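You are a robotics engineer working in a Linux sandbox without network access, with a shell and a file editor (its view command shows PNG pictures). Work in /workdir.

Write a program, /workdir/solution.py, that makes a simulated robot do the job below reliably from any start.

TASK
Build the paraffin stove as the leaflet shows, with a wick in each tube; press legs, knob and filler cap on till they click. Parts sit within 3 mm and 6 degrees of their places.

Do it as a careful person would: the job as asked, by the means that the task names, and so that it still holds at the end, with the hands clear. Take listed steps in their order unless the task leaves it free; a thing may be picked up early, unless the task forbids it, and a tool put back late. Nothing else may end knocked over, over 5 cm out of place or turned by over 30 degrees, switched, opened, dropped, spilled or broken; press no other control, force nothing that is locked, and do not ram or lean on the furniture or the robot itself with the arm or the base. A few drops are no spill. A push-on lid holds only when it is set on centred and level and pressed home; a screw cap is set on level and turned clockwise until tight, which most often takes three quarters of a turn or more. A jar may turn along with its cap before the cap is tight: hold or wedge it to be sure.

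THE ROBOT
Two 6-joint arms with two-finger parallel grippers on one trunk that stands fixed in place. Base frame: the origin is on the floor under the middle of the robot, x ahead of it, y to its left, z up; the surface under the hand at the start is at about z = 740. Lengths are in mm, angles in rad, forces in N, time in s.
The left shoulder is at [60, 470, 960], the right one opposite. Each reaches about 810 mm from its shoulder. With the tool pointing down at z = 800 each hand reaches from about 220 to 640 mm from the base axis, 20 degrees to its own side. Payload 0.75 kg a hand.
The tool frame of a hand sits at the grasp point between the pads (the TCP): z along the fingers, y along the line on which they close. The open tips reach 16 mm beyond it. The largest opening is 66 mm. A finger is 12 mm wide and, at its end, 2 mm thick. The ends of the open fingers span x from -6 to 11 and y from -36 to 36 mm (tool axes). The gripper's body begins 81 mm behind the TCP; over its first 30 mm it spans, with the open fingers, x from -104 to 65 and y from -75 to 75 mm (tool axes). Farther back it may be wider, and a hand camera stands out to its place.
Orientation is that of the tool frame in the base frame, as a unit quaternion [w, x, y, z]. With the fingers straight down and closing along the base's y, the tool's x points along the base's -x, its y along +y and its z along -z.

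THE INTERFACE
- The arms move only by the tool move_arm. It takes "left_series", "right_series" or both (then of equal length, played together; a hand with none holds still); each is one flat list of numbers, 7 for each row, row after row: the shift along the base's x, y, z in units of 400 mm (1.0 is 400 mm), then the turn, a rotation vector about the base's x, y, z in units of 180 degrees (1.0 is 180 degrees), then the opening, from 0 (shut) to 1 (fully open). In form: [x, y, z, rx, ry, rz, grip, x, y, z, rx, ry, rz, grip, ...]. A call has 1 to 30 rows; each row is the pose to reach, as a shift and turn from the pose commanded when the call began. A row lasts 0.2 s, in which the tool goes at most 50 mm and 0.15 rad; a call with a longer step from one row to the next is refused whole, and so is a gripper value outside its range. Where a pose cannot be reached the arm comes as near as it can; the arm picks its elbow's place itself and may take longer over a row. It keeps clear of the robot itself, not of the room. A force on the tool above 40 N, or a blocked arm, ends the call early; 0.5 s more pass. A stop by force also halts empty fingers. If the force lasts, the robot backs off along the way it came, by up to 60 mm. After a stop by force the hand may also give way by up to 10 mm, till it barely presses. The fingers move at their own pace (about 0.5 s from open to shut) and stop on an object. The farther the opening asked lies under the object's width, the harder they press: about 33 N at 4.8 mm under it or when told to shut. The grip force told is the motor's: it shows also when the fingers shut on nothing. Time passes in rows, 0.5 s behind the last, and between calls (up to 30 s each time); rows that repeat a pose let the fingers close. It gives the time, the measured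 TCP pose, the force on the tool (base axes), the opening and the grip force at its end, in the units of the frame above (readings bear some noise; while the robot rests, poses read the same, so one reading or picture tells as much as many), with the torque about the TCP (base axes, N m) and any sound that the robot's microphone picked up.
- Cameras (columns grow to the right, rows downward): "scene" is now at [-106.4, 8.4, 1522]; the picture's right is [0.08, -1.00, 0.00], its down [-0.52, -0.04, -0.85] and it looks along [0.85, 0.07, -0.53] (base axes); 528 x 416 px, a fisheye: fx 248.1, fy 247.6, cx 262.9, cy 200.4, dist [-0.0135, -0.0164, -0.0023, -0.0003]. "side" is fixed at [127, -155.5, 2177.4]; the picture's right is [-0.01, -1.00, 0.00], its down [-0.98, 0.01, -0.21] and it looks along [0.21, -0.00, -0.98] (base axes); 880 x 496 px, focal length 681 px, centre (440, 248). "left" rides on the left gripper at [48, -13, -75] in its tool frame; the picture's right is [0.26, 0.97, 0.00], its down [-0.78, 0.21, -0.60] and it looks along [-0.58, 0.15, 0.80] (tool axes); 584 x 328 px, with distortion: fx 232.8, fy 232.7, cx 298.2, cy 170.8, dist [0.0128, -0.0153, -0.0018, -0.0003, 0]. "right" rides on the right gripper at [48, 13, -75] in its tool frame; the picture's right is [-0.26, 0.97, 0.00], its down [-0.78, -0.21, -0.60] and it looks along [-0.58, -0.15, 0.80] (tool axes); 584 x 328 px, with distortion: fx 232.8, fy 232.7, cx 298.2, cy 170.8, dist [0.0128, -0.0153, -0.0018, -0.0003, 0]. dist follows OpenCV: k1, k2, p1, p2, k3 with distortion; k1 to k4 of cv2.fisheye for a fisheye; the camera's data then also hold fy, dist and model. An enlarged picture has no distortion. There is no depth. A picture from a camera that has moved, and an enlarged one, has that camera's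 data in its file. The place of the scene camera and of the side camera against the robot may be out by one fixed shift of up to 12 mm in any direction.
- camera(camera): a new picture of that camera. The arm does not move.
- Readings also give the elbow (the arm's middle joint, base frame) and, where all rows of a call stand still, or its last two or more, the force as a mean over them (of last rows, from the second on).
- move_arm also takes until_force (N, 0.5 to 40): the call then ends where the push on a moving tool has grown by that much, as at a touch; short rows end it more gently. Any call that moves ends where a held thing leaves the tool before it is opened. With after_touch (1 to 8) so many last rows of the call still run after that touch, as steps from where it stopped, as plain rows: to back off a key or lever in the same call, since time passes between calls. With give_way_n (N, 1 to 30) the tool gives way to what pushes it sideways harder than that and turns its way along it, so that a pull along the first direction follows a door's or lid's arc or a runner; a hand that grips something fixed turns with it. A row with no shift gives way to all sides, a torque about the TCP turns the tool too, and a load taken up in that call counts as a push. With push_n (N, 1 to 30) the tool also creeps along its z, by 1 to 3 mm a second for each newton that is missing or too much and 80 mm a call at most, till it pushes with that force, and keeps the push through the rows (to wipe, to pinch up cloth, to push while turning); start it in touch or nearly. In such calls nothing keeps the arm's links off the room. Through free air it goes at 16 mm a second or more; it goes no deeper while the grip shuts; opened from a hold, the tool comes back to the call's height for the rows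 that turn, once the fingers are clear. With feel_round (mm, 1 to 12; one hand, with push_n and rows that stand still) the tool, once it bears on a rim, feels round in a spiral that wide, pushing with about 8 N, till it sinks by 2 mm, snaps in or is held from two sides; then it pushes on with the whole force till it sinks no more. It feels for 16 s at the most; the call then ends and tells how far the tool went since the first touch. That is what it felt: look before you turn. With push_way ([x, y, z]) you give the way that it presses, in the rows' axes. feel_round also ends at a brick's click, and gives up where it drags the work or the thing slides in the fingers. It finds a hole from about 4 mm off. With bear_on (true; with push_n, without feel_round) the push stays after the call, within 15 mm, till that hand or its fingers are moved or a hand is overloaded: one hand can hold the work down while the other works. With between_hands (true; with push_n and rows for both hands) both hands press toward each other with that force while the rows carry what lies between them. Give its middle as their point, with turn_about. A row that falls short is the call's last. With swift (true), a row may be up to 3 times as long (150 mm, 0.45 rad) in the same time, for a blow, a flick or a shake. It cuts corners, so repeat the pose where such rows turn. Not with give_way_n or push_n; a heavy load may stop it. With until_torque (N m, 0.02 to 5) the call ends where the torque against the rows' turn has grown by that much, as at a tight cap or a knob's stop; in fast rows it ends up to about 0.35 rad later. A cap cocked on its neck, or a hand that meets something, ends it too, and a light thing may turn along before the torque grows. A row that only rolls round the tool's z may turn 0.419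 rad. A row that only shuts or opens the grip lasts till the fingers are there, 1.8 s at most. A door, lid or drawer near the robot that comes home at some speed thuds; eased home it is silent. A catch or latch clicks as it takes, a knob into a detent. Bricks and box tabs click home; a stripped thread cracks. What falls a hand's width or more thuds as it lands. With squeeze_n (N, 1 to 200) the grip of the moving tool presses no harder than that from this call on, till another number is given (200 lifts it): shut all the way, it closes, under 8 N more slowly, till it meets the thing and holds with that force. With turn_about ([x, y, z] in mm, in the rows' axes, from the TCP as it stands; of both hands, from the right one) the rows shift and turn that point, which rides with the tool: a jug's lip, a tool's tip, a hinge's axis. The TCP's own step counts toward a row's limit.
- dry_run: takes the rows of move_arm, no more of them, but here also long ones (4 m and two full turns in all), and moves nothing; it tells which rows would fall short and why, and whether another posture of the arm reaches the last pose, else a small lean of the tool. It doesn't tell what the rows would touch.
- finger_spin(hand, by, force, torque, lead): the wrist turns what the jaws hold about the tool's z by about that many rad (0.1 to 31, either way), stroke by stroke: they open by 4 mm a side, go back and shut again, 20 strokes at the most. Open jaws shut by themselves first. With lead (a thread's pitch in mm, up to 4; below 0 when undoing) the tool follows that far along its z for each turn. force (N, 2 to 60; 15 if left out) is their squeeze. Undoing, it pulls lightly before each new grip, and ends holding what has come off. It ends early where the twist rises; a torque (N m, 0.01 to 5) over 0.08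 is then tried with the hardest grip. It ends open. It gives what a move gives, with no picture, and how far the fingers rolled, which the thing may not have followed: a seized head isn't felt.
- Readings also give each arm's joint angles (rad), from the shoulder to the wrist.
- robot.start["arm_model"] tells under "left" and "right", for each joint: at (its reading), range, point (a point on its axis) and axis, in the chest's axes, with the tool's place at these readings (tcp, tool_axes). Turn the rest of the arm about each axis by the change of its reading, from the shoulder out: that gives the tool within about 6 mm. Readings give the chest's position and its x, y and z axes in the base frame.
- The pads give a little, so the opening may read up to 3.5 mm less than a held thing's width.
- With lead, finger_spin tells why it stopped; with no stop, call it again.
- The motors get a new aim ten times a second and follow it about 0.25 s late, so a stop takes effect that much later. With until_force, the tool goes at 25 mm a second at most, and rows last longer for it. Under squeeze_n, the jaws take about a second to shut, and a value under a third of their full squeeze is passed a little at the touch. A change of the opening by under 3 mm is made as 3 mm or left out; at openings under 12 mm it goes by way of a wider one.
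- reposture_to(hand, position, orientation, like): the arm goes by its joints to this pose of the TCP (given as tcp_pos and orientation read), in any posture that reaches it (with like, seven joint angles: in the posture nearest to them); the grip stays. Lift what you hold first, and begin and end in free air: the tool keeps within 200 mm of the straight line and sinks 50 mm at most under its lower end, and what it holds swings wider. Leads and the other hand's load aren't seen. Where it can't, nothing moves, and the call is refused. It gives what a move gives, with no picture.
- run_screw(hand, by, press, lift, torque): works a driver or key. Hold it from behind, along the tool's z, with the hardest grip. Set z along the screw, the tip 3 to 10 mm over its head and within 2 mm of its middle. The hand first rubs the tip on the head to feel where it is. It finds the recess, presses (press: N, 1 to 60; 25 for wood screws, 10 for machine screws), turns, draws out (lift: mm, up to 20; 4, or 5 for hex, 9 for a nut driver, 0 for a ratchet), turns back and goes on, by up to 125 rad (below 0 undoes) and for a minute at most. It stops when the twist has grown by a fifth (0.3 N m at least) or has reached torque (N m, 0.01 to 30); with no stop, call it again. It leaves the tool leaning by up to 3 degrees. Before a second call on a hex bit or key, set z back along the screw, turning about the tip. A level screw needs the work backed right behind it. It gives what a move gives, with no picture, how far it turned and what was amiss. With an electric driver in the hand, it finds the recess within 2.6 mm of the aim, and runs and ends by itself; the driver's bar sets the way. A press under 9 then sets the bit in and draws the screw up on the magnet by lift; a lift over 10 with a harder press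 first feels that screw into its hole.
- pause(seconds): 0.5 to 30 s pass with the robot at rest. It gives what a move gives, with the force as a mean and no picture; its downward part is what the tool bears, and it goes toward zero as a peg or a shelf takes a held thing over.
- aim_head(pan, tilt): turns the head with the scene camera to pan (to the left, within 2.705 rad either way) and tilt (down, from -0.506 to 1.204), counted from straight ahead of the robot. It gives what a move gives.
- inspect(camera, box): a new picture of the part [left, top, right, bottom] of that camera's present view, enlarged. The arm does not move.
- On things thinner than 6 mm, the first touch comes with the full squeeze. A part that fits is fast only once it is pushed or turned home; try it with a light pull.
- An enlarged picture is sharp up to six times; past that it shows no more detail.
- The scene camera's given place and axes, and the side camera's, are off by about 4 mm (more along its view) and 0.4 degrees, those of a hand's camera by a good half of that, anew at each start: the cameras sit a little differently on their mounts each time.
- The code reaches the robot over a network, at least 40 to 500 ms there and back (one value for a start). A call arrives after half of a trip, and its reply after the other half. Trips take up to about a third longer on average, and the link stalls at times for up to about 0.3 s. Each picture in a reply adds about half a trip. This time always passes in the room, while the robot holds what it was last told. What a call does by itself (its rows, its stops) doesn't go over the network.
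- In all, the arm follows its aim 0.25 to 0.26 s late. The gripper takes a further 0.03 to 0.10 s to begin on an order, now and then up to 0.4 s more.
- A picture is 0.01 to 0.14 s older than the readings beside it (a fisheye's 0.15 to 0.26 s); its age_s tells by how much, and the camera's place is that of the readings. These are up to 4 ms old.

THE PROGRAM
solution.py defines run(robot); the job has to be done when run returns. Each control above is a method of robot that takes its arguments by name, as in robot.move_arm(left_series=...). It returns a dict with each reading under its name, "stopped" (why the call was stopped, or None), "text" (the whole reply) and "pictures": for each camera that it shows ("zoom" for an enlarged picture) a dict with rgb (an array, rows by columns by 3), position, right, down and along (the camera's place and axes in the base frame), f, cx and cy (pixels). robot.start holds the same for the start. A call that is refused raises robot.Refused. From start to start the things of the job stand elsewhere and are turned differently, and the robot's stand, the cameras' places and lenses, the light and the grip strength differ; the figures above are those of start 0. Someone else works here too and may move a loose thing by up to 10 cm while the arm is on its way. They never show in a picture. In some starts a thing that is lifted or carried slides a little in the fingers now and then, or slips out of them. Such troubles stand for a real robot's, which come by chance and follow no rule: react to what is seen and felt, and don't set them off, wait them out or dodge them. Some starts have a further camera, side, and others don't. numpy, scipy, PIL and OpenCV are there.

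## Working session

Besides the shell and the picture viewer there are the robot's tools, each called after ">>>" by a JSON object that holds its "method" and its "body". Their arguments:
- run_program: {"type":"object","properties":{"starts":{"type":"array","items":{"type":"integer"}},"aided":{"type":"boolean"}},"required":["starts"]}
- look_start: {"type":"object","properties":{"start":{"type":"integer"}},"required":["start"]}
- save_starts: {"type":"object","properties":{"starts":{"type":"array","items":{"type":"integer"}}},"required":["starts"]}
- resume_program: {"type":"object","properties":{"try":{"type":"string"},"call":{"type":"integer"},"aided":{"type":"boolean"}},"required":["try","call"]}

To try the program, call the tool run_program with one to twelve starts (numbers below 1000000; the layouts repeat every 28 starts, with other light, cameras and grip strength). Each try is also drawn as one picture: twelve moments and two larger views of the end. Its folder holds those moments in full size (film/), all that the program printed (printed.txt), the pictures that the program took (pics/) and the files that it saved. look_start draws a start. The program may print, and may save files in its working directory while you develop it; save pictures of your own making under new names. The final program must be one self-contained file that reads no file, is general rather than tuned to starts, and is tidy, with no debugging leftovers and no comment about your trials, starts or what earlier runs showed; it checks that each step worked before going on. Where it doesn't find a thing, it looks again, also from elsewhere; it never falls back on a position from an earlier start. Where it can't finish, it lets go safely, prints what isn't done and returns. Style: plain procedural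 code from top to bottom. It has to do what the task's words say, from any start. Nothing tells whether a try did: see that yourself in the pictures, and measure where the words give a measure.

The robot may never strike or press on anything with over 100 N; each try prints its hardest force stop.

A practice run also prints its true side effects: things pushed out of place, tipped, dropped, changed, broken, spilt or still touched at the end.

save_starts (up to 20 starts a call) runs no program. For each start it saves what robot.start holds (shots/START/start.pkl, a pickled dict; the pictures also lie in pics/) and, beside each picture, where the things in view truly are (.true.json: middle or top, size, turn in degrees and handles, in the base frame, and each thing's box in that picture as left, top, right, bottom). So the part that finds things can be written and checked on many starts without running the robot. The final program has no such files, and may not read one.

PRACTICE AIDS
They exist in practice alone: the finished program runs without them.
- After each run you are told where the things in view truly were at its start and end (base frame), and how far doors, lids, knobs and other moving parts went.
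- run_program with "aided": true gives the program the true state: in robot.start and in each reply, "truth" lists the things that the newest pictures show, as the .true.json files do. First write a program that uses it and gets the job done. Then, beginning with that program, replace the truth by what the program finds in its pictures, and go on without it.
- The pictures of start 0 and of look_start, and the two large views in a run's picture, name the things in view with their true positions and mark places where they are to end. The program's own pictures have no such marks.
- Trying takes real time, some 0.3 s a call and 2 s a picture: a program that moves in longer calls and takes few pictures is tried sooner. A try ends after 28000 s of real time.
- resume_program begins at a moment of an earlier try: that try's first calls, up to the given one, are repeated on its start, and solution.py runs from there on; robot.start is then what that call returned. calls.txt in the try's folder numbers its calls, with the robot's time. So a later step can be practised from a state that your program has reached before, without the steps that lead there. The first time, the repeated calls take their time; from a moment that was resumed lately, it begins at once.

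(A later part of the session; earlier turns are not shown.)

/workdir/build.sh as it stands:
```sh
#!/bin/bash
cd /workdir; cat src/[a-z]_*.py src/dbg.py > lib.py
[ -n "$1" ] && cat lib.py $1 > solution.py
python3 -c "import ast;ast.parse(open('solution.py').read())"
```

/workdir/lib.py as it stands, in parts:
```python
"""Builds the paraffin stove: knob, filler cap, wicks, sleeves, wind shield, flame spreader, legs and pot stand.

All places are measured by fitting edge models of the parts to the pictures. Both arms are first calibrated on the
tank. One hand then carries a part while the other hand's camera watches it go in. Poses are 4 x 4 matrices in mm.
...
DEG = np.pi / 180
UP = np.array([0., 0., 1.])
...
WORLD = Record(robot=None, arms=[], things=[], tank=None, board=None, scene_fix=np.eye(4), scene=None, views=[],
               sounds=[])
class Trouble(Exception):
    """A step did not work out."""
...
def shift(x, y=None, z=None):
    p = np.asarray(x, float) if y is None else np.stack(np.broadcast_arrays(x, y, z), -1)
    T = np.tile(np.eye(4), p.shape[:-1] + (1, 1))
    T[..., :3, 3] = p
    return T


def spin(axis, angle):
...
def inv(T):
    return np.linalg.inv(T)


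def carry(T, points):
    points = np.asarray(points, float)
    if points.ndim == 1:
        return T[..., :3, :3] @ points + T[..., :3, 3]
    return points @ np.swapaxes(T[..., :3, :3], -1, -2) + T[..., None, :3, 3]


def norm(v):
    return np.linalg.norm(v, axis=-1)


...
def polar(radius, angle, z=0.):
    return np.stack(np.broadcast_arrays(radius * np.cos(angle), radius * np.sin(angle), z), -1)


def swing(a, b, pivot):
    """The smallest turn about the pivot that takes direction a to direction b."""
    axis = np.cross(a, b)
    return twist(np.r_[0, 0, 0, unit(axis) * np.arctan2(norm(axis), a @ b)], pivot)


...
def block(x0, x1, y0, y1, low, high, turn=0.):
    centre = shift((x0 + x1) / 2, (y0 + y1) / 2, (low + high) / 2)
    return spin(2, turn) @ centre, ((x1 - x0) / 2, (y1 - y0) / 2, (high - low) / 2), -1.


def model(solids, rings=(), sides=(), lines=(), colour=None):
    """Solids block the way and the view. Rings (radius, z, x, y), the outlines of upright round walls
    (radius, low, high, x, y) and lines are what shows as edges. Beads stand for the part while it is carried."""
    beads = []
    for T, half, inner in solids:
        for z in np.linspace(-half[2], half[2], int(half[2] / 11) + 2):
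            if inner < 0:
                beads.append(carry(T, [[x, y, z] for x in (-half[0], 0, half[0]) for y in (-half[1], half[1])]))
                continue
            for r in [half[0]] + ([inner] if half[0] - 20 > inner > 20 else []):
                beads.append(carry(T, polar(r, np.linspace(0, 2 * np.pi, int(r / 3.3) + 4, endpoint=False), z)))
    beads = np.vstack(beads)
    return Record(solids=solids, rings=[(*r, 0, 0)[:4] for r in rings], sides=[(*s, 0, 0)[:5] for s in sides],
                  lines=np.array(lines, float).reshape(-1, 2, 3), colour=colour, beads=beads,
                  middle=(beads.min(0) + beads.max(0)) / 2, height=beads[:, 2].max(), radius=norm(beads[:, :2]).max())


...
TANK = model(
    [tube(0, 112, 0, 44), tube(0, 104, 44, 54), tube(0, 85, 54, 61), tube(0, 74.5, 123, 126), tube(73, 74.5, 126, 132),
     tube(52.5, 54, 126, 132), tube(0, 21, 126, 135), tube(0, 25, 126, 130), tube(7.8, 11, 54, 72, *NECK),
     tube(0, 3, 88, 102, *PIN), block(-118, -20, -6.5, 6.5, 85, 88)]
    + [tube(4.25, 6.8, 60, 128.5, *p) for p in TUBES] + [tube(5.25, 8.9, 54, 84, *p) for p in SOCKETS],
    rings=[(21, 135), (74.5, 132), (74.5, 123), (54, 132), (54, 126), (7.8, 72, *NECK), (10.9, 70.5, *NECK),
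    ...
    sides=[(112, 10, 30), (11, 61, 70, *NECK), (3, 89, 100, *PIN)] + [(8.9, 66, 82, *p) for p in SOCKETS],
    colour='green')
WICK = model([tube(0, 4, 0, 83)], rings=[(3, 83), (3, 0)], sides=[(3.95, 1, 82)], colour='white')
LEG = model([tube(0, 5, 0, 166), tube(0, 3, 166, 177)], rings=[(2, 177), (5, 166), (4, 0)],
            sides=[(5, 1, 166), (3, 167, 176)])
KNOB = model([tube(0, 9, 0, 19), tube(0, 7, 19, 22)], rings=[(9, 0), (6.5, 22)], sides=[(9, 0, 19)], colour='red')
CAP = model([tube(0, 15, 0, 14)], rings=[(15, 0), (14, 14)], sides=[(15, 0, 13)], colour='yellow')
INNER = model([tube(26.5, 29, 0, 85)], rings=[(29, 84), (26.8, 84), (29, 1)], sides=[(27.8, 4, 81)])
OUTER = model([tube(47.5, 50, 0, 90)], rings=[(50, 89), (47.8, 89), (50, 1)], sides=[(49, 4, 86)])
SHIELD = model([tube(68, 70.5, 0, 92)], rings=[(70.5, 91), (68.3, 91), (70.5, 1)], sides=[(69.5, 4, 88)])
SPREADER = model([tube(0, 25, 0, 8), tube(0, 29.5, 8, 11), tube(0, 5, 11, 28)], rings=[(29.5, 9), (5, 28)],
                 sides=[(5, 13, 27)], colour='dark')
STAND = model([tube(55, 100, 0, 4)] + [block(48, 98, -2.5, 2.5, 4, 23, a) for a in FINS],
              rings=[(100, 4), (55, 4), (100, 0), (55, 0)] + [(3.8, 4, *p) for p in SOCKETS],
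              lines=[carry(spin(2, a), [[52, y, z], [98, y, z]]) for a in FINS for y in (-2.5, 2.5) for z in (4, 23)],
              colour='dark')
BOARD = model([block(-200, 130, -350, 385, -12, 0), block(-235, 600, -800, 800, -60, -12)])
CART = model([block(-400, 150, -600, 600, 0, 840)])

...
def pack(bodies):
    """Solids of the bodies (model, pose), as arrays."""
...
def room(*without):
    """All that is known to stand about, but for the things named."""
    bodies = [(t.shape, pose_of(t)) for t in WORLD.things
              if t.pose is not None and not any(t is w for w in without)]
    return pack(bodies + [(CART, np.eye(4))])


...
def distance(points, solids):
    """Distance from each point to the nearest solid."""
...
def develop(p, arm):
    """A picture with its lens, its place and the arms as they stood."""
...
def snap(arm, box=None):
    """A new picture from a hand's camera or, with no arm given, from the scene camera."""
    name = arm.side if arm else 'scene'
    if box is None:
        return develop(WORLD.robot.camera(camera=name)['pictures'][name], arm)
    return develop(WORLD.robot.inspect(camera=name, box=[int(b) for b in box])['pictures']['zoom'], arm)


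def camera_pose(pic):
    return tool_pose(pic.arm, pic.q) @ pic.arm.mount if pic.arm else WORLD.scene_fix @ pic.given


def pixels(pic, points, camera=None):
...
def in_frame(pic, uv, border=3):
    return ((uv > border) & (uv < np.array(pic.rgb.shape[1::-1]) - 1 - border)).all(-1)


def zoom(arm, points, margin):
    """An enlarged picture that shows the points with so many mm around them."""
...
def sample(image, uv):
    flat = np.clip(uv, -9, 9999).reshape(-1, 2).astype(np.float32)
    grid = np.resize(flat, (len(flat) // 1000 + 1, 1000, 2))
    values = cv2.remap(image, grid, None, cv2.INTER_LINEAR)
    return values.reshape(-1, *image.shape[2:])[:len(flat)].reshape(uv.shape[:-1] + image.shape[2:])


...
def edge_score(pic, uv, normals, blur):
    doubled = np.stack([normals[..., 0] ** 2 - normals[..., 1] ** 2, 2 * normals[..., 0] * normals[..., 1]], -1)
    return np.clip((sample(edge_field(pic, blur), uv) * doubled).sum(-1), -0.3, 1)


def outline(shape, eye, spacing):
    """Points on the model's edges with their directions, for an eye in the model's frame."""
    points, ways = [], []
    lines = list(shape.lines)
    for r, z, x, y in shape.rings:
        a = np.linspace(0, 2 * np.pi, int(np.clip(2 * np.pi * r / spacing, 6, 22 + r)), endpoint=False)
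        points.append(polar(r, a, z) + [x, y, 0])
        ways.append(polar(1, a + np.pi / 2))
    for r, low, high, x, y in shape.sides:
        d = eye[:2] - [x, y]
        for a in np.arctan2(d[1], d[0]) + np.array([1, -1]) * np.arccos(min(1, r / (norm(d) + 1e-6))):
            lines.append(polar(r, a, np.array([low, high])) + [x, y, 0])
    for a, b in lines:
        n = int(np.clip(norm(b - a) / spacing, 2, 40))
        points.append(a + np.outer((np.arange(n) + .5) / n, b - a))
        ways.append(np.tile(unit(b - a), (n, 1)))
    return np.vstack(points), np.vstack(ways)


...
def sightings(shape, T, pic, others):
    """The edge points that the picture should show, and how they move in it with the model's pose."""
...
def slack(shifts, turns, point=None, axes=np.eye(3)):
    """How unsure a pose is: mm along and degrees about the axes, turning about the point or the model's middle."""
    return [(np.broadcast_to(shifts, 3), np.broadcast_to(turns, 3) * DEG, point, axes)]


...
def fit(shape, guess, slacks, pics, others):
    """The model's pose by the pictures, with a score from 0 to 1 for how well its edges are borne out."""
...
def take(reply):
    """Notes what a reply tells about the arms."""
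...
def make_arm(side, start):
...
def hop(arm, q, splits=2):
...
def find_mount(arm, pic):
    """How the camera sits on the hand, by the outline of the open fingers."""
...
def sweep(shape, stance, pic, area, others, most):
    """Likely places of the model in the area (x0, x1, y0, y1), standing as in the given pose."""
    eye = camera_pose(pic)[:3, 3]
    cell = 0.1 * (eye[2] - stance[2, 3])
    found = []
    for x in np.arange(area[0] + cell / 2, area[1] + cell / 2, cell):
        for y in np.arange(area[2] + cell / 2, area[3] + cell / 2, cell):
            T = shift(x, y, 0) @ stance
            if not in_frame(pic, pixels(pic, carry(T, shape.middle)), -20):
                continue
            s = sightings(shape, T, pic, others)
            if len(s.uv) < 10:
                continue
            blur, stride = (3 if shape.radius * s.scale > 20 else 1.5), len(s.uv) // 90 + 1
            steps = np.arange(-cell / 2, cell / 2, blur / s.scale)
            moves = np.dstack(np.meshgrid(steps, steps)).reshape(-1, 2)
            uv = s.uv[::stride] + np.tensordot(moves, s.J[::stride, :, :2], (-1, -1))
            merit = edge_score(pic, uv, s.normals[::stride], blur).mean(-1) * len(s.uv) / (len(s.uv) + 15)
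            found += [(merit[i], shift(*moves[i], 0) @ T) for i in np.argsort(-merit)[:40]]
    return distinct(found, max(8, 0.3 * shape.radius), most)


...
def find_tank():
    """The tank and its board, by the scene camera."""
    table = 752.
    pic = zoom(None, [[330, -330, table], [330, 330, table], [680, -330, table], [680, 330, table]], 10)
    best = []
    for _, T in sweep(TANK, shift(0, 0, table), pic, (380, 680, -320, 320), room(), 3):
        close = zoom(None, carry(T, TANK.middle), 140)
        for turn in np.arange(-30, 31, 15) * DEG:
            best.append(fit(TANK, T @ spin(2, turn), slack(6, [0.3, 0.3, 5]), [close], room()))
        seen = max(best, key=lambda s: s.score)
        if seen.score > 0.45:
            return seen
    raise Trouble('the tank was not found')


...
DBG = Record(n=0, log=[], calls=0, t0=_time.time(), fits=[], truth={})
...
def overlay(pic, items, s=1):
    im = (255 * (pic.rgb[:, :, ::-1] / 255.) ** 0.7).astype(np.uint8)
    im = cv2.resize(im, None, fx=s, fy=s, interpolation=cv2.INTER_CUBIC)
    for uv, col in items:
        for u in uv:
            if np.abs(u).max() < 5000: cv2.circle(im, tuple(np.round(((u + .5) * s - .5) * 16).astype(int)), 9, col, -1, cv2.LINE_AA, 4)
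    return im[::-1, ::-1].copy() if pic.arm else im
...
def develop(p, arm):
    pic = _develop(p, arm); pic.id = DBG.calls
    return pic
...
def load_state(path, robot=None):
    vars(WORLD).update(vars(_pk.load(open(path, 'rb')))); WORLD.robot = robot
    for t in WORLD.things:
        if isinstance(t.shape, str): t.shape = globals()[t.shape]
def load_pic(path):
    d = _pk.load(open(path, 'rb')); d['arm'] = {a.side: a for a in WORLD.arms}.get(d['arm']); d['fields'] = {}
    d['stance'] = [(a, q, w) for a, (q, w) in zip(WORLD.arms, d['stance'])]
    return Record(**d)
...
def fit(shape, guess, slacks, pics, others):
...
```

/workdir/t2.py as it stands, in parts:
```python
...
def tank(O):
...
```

View /workdir/pics/a.png

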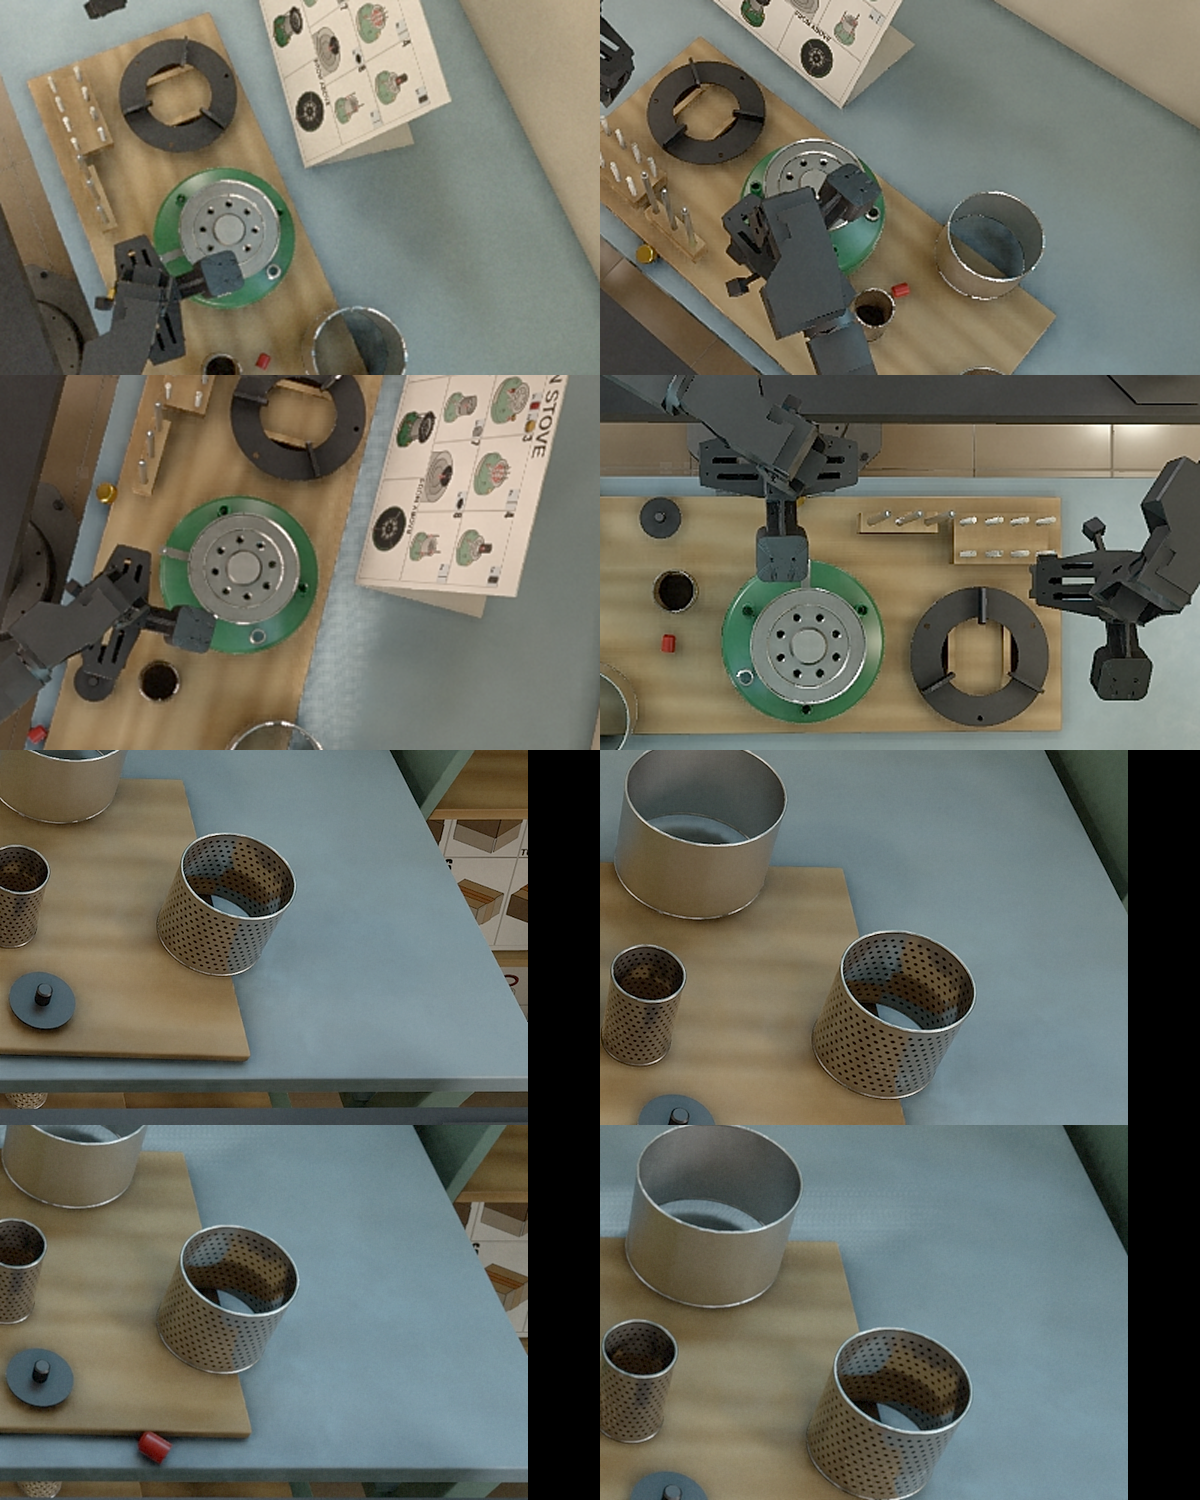

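```bash
cd /workdir; cat > t6.py <<'E'
from lib import *
load_state('runs/012_start21/s.state')
P=[load_pic(f'runs/012_start21/tile{k}.pic') for k in range(6)]
def back(k,u,v,z):
    pic=P[k]; C=inv(WORLD.tank.pose)@camera_pose(pic); d=C[:3,:3]@np.r_[(np.array([u,v])-pic.centre)/pic.f,1]
    return C[:3,3]+d*(z-C[2,3])/d[2]
print(P[0].lens,P[0].f)
print('board',back(2,173,823-528,0),back(2,268,546-528,0),back(0,1306-1056,821-528,0),back(0,1230-1056,546-528,0))
print('table front',back(2,200,871-528,-12))
print('wickrack bottom',back(2,212,795-528,0),back(2,366,795-528,0))
for z in (25,28,30):
  print('wickrack top',back(2,203,777-528,z),back(2,360,777-528,z),back(2,374,711-528,z))
print('legrack bottom',back(2,389,796-528,0),back(2,515,796-528,0))
for z in (28,30,35):print('legrack top',back(2,384,772-528,z),back(2,517,772-528,z),back(2,517,747-528,z))
print('batten',[back(5,u,v,12) for u,v in ((267,318),(279,308),(352,315),(362,320))])
E
python3 t6.py
```

```text
None [936.6 936.6]
board [-204.64  375.46    0.  ] [134.23 376.68   0.  ] [-205.48 -376.71    0.  ] [ 134.68 -381.      0.  ]
table front [-244.06  344.93  -12.  ]
wickrack bottom [-176.84  349.47    0.  ] [-177.06  212.79    0.  ]
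wickrack top [-173.45  349.26   25.  ] [-173.67  212.82   25.  ] [-103.64  213.09   25.  ]
wickrack top [-175.27  347.63   28.  ] [-175.49  211.77   28.  ] [-105.75  212.04   28.  ]
wickrack top [-176.48  346.55   30.  ] [-176.7   211.07   30.  ] [-107.16  211.33   30.  ]
legrack bottom [-178.11  192.2     0.  ] [-178.29   80.46    0.  ]
legrack top [-170.49  191.86   28.  ] [-170.67   76.32   28.  ] [-144.9    78.47   28.  ]
legrack top [-171.71  191.21   30.  ] [-171.9   76.    30. ] [-146.2    78.15   30.  ]
legrack top [-174.78  189.6    35.  ] [-174.96   75.21   35.  ] [-149.44   77.34   35.  ]
batten [array([ 49.56, 293.43,  12.  ]), array([ 61.39, 285.34,  12.  ]), array([ 52.98, 219.7 ,  12.  ]), array([ 47.08, 210.02,  12.  ])]
```

```bash
cd /workdir; cat > t6.py <<'E'
import pickle,numpy as np,cv2
rows=[]
for s in (0,1,4,11,20,21,23,27):
    ims=[]
    for k in (2,1):
        im=pickle.load(open(f'runs/012_start{s}/tile{k}.pic','rb'))['rgb'][150:400].astype(np.float32)
        f=cv2.GaussianBlur(im,(0,0),1.5); r,g,b=f.transpose(2,0,1)
        yel=np.clip(((g-b)-1.0*np.abs(r-g))/(g+15),0,1); red=np.clip((r-np.maximum(g,b))/(r+15),0,1)
        ims+=[im[:,:,::-1], np.dstack([0*r,yel*400,red*255]).clip(0,255)]
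    rows.append(cv2.resize(np.hstack(ims),None,fx=.7,fy=.7,interpolation=cv2.INTER_AREA))
cv2.imwrite('pics/a.png',np.vstack(rows))
E
python3 t6.py
```

```text
[ WARN:0@0.079] global loadsave.cpp:1063 imwrite_ Unsupported depth image for selected encoder is fallbacked to CV_8U.
```

View /workdir/pics/a.png

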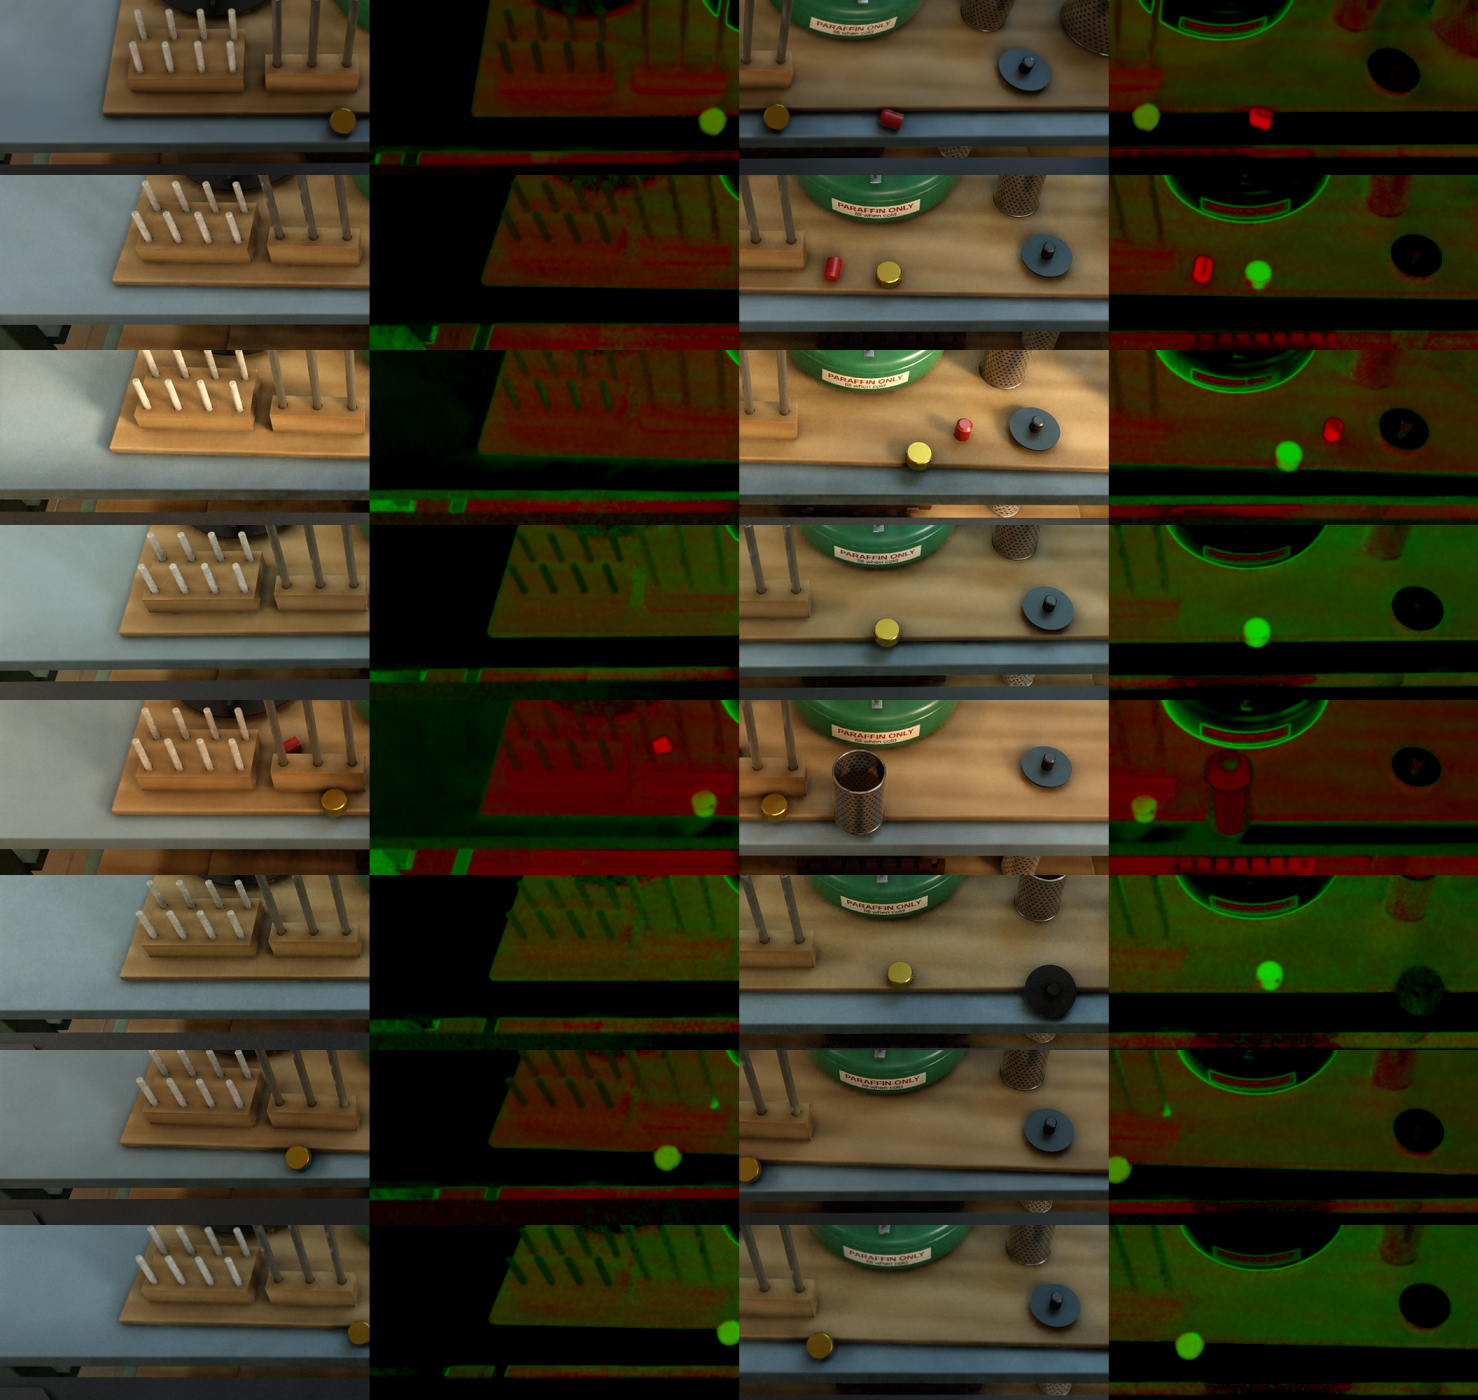

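```bash
cd /workdir; python3 - <<'E'
import re
s=open('src/b_shapes.py').read()
old=s[s.index("BOARD = model("):s.index("CART = model(")]
new='''WICK_HOLES = [(x, y) for y in (-54, -18, 18, 54) for x in (-22.5, 22.5)]
LEG_HOLES = [(0, y) for y in (-40, 0, 40)]
WICK_RACK = model([block(-35, 35, -68, 68, 0, 30)], rings=[(3, 83, *p) for p in WICK_HOLES],
                  sides=[(4, 31, 82, *p) for p in WICK_HOLES], lines=frame_lines(-35, 35, -68, 68, 30))
LEG_RACK = model([block(-14, 14, -56, 56, 0, 40)], rings=[(2.5, 177, *p) for p in LEG_HOLES],
                 sides=[(5, 41, 166, *p) for p in LEG_HOLES], lines=frame_lines(-14, 14, -56, 56, 40))
BATTENS = model([block(-75, 75, y - 6, y + 6, -12, -0.5) for y in (-42, 42)])
BOARD = model([block(-200, 130, -372, 372, -12, 0)], lines=frame_lines(-200, 130, -372, 372, 0))
TABLE = model([block(-240, 600, -800, 800, -60, -12), block(165, 400, -130, 600, -12, 330)])
'''
s=s.replace(old,new)
s=s.replace('''def model(solids''','''def frame_lines(x0, x1, y0, y1, z):
    corners = [(x0, y0, z), (x1, y0, z), (x1, y1, z), (x0, y1, z)]
    return [(corners[i - 1], corners[i]) for i in range(4)]


def model(solids''')
s=s.replace(",\n    colour='green')",")").replace(", colour='dark')",")").replace(",\n              colour='dark')",")")
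open('src/b_shapes.py','w').write(s)

s=open('src/c_vision.py').read()
s=s.replace('''def outline(shape''','''def tint(shape, pic, uv):
    """How strongly the picture shows the model's colour at these pixels; above 0 is enough."""
    if shape.colour is None:
        return np.zeros(uv.shape[:-1])
    if shape.colour not in pic.fields:
        r, g, b = cv2.GaussianBlur(pic.rgb.astype(np.float32), (0, 0), 1.5).transpose(2, 0, 1)
        pic.fields[shape.colour] = {'red': (r - np.maximum(g, b)) / (r + 15) - 0.45,
                                    'yellow': (g - b - np.abs(r - g)) / (g + 15) - 0.25,
                                    'white': np.log((b + 10) / (cv2.blur(b, (61, 61)) + 10)) / 3}[shape.colour]
    return np.clip(sample(pic.fields[shape.colour], uv), -0.5, 0.2)


def core(shape):
    """Some points inside a round, solid part."""
    return polar(0.4 * shape.radius, np.arange(7) * 2.4, np.linspace(0.2, 0.8, 7) * shape.height)


def outline(shape''')
open('src/c_vision.py','w').write(s)
E
grep -n "colour" src/b_shapes.py
cat > src/f_find.py <<'E'
# ---------------------------------------------------------------- finding things

UPRIGHT = [np.eye(4)]


def add_thing(name, shape, pose=None):
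    WORLD.things.append(Record(name=name, shape=shape, pose=pose, arm=None, hold=None, seat=None))
    return WORLD.things[-1]


def stances(shape):
    """The ways in which a part can rest on a level surface: upright, on its head and on its side."""
    over = shift(0, 0, shape.height) @ spin(0, np.pi)
    side = shift(-shape.height / 2, 0, shape.radius) @ spin(1, np.pi / 2)
    lying = [spin(2, a) @ side for a in np.arange(0, np.pi, np.clip(4 / shape.height, 0.1, 0.4))]
    return UPRIGHT + [over] + (lying if shape.height > 0.8 * shape.radius else [])


def sweep(shape, stance, pic, area, others, most):
    """Likely places of the model in the area (x0, x1, y0, y1), standing as in the given pose."""
    cell = max(0.1 * (camera_pose(pic)[2, 3] - stance[2, 3]), 35)
    found = []
    for x in np.arange(area[0] + cell / 2, area[1] + cell / 2, cell):
        for y in np.arange(area[2] + cell / 2, area[3] + cell / 2, cell):
            T = shift(x, y, 0) @ stance
            if not in_frame(pic, pixels(pic, carry(T, shape.middle)), -20):
                continue
            s = sightings(shape, T, pic, others)
            if len(s.uv) < 10:
                continue
            blur, stride = (3 if shape.radius * s.scale > 20 else 1.5), len(s.uv) // 90 + 1
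            steps = np.arange(-cell / 2, cell / 2, blur / s.scale)
            moves = np.dstack(np.meshgrid(steps, steps)).reshape(-1, 2)
            uv = s.uv[::stride] + np.tensordot(moves, s.J[::stride, :, :2], (-1, -1))
            merit = edge_score(pic, uv, s.normals[::stride], blur).mean(-1) * len(s.uv) / (len(s.uv) + 15)
            if shape.colour:
                inside = pixels(pic, carry(T, core(shape))) + (moves @ s.J[:, :, :2].mean(0).T)[:, None]
                merit += 2 * tint(shape, pic, inside).mean(-1)
            found += [(merit[i], shift(*moves[i], 0) @ T, pic) for i in np.argsort(-merit)[:20]]
    return distinct(found, max(8, 0.3 * shape.radius), most)


def distinct(found, spacing, most):
    best = []
    for entry in sorted(found, key=lambda f: -f[0]):
        if len(best) < most and all(norm(entry[1][:2, 3] - b[1][:2, 3]) > spacing for b in best):
            best.append(entry)
    return best


def judge(shape, seen, others):
    """A fit's worth: its edges and its colour count for it, standing inside something else against it."""
    inside = carry(seen.pose, core(shape))
    colour = np.mean([np.sort(tint(shape, s.pic, pixels(s.pic, inside)))[3:].mean() for s in seen.seen])
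    sunk = -distance(carry(seen.pose, shape.beads), others)
    return seen.score * seen.count / (seen.count + 8) + min(3 * colour, colour) - (sunk > 9).mean()


def search(thing, tiles, ways, level=0., tilt=6., yaw=0.1):
    """The best fit of the thing, resting in one of the given ways, within the tiles (picture, area)."""
    shape, others = thing.shape, room(thing)
    floor = WORLD.board.pose.copy()
    floor[:3, 3] = 0, 0, floor[2, 3] + level
    found = [entry for pic, area in tiles for way in ways for entry in sweep(shape, floor @ way, pic, area, others, 2)]
    best = Record(worth=-1)
    for _, T, pic in distinct(found, 12, 3):
        seen = fit(shape, T, slack([5, 5, 4], [tilt, tilt, yaw]), [pic], others)
        seen.worth = judge(shape, seen, others)
        best = max(best, seen, key=lambda s: s.worth)
    return best


def work_area(x0=-270, x1=240, y0=-510, y1=420):
    x, y = WORLD.board.pose[:2, 3]
    return x + x0, x + x1, y + y0, y + y1


def overview():
    """Enlarged pictures from the scene camera that together cover the work area."""
    tiles = []
    for x0, x1 in (-270, -50), (-50, 240):
        for y0, y1 in (-510, -200), (-200, 110), (110, 420):
            area = work_area(x0, x1, y0, y1)
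            corners = [[x, y, WORLD.board.pose[2, 3] + z] for x in area[:2] for y in area[2:] for z in (0, 60)]
            tiles.append((zoom(None, corners, 30), area))
    return tiles


def find_tank(level):
    """The tank, by the scene camera."""
    pic = zoom(None, [[x, y, level] for x in (330, 680) for y in (-330, 330)], 10)
    best = []
    for _, T, _ in sweep(TANK, shift(0, 0, level), pic, (380, 680, -320, 320), pack([(CART, np.eye(4))]), 3):
        close = zoom(None, carry(T, TANK.middle), 140)
        for turn in np.arange(-30, 31, 15) * DEG:
            best.append(fit(TANK, T @ spin(2, turn), slack([6, 6, 3], [0.3, 0.3, 5]), [close], pack([(CART, np.eye(4))])))
        seen = max(best, key=lambda s: s.score)
        if seen.score > 0.45:
            return swing(seen.pose[:3, 2], UP, carry(seen.pose, TANK.middle)) @ seen.pose
    raise Trouble('the tank was not found')


def survey(tiles):
    """Notes where the racks and all parts are, as far as the scene camera can see them."""
    for name, rack, holes, shape in (('wick', WICK_RACK, WICK_HOLES, WICK), ('leg', LEG_RACK, LEG_HOLES, LEG)):
        holder = add_thing(name + ' rack', rack)
        seen = search(holder, tiles, UPRIGHT, tilt=0.1, yaw=2.)
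        holder.pose = seen.pose if seen.worth > 0.3 else None
        for x, y in holes:
            add_thing(name, shape, None if holder.pose is None else holder.pose @ shift(x, y, 0))
    stand = add_thing('pot stand', STAND)
    seen = search(stand, tiles, [spin(2, a * DEG) for a in range(-60, 60, 15)], 12., 0.5, 5.)
    if seen.worth > 0.3:
        stand.pose = seen.pose
        add_thing('battens', BATTENS, seen.pose)
    for name, shape in (('wind shield', SHIELD), ('outer sleeve', OUTER), ('inner sleeve', INNER),
                        ('flame spreader', SPREADER), ('filler cap', CAP), ('knob', KNOB)):
        thing = add_thing(name, shape)
        seen = search(thing, tiles, stances(shape) if shape is KNOB else UPRIGHT, -3., 12., 12.)
        thing.pose = seen.pose if seen.worth > 0.35 else None


def begin(robot):
    """Raises both arms out of the view and finds the tank."""
    WORLD.robot = robot
    WORLD.arms = [make_arm(side, robot.start) for side in ('left', 'right')]
    for arm in WORLD.arms:
        arm.whole = develop(robot.start['pictures'][arm.side], arm)
        find_mount(arm, arm.whole)
    for arm in WORLD.arms:
        hop(arm, np.r_[arm.q[0], arm.rest[1:3], arm.q[3:]])
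        hop(arm, arm.rest)
    take(robot.aim_head(pan=0., tilt=0.9))
    WORLD.scene = snap(None)
    pose = find_tank(752.)
    WORLD.tank, WORLD.board = add_thing('tank', TANK, pose), add_thing('board', BOARD, pose)
    add_thing('table', TABLE, pose)
    WORLD.tank_guess, WORLD.errors = pose, np.zeros(40)


E
./build.sh; cat > t7.py <<'E'
from lib import *
import lib,sys,time,pickle
DBG.quiet=True
_s=lib.search
def srch(thing,*a,**k):
    t=time.time(); r=_s(thing,*a,**k); print(f'   {thing.name:15s} worth {r.worth:.2f} n {getattr(r,"count",0)} t {time.time()-t:.1f}',end=' ')
    if r.worth>-1:
        R=inv(WORLD.tank.pose)@r.pose; print(carry(R,thing.shape.middle).round(),R[:3,2],round(np.arctan2(R[1,0],R[0,0])/DEG)); res.append((r,thing.shape))
    else: print()
    return r
lib.search=srch
for s in sys.argv[1:]:
    d=f'runs/012_start{s}/'; load_state(d+'s.state'); res=[]
    WORLD.board.shape=BOARD; add_thing('table',TABLE,WORLD.tank.pose)
    tiles=[];k=0
    for x0,x1 in (-270,-50),(-50,240):
        for y0,y1 in (-510,-200),(-200,110),(110,420):
            tiles.append((load_pic(d+f'tile{k}.pic'),work_area(x0,x1,y0,y1)));k+=1
    print('start',s); survey(tiles)
    ims=[overlay(p,[(r.seen[0].uv+r.seen[0].A@r.x,(255,0,255)) for r,_ in res if r.seen[0].pic is p and r.count]) for p,_ in tiles][::-1]
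    cv2.imwrite(f'pics/s{s}.png',np.vstack([np.hstack(ims[:3])[120:],np.hstack(ims[3:])[:380]]))
E
python3 t7.py 0 20
```

```text
17:def model(solids, rings=(), sides=(), lines=(), colour=None):
30:                  lines=np.array(lines, float).reshape(-1, 2, 3), colour=colour, beads=beads,
49:WICK = model([tube(0, 4, 0, 83)], rings=[(3, 83), (3, 0)], sides=[(3.95, 1, 82)], colour='white')
52:KNOB = model([tube(0, 9, 0, 19), tube(0, 7, 19, 22)], rings=[(9, 0), (6.5, 22)], sides=[(9, 0, 19)], colour='red')
53:CAP = model([tube(0, 15, 0, 14)], rings=[(15, 0), (14, 14)], sides=[(15, 0, 13)], colour='yellow')
start 0
   wick rack       worth 0.72 n 336 t 0.7 [-143.  281.   13.] [-0.  0.  1.] 0
   leg rack        worth 0.69 n 264 t 0.6 [-164.  136.   17.] [-0.  0.  1.] 0
   pot stand       worth 0.69 n 386 t 4.4 [ 26. 254.  20.] [-0.  0.  1.] 0
   wind shield     worth 0.83 n 84 t 0.4 [ 102. -300.   42.] [ 0.02 -0.01  1.  ] 0
   outer sleeve    worth 0.83 n 58 t 0.3 [ -81. -326.   39.] [ 0.04 -0.01  1.  ] 0
   inner sleeve    worth 0.82 n 39 t 0.3 [ -65. -178.   37.] [ 0.06 -0.03  1.  ] 0
   flame spreader  worth 0.64 n 21 t 0.2 [ -71. -174.   11.] [-0.14  0.02  0.99] 0
   filler cap      worth 0.76 n 34 t 0.3 [-220.  100.    6.] [-0.44  0.09  0.89] 1
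   knob            worth 0.68 n 23 t 4.7 [-224.  -31.    7.] [0.37 0.91 0.17] 72
start 20
   wick rack       worth 0.69 n 314 t 0.6 [-143.  281.   15.] [-0.  0.  1.] 0
   leg rack        worth 0.66 n 256 t 0.5 [-165.  135.   17.] [-0. -0.  1.] 0
   pot stand       worth 0.69 n 372 t 4.1 [ 25. 255.  21.] [0. 0. 1.] 0
   wind shield     worth 0.85 n 100 t 0.3 [ 131. -249.   42.] [0.02 0.   1.  ] 0
   outer sleeve    worth 0.81 n 95 t 0.3 [ -53. -408.   40.] [-0.   -0.18  0.98] 0
   inner sleeve    worth 0.79 n 77 t 0.3 [-198.   20.   37.] [ 0.01 -0.    1.  ] 0
   flame spreader  worth 0.60 n 37 t 0.2 [-139. -203.   12.] [-0. -0.  1.] 0
   filler cap      worth 0.71 n 37 t 0.3 [-197.  116.    5.] [-0.08 -0.02  1.  ] 0
   knob            worth 0.47 n 18 t 4.7 [-113.  176.    7.] [0.85 0.51 0.09] 30
```

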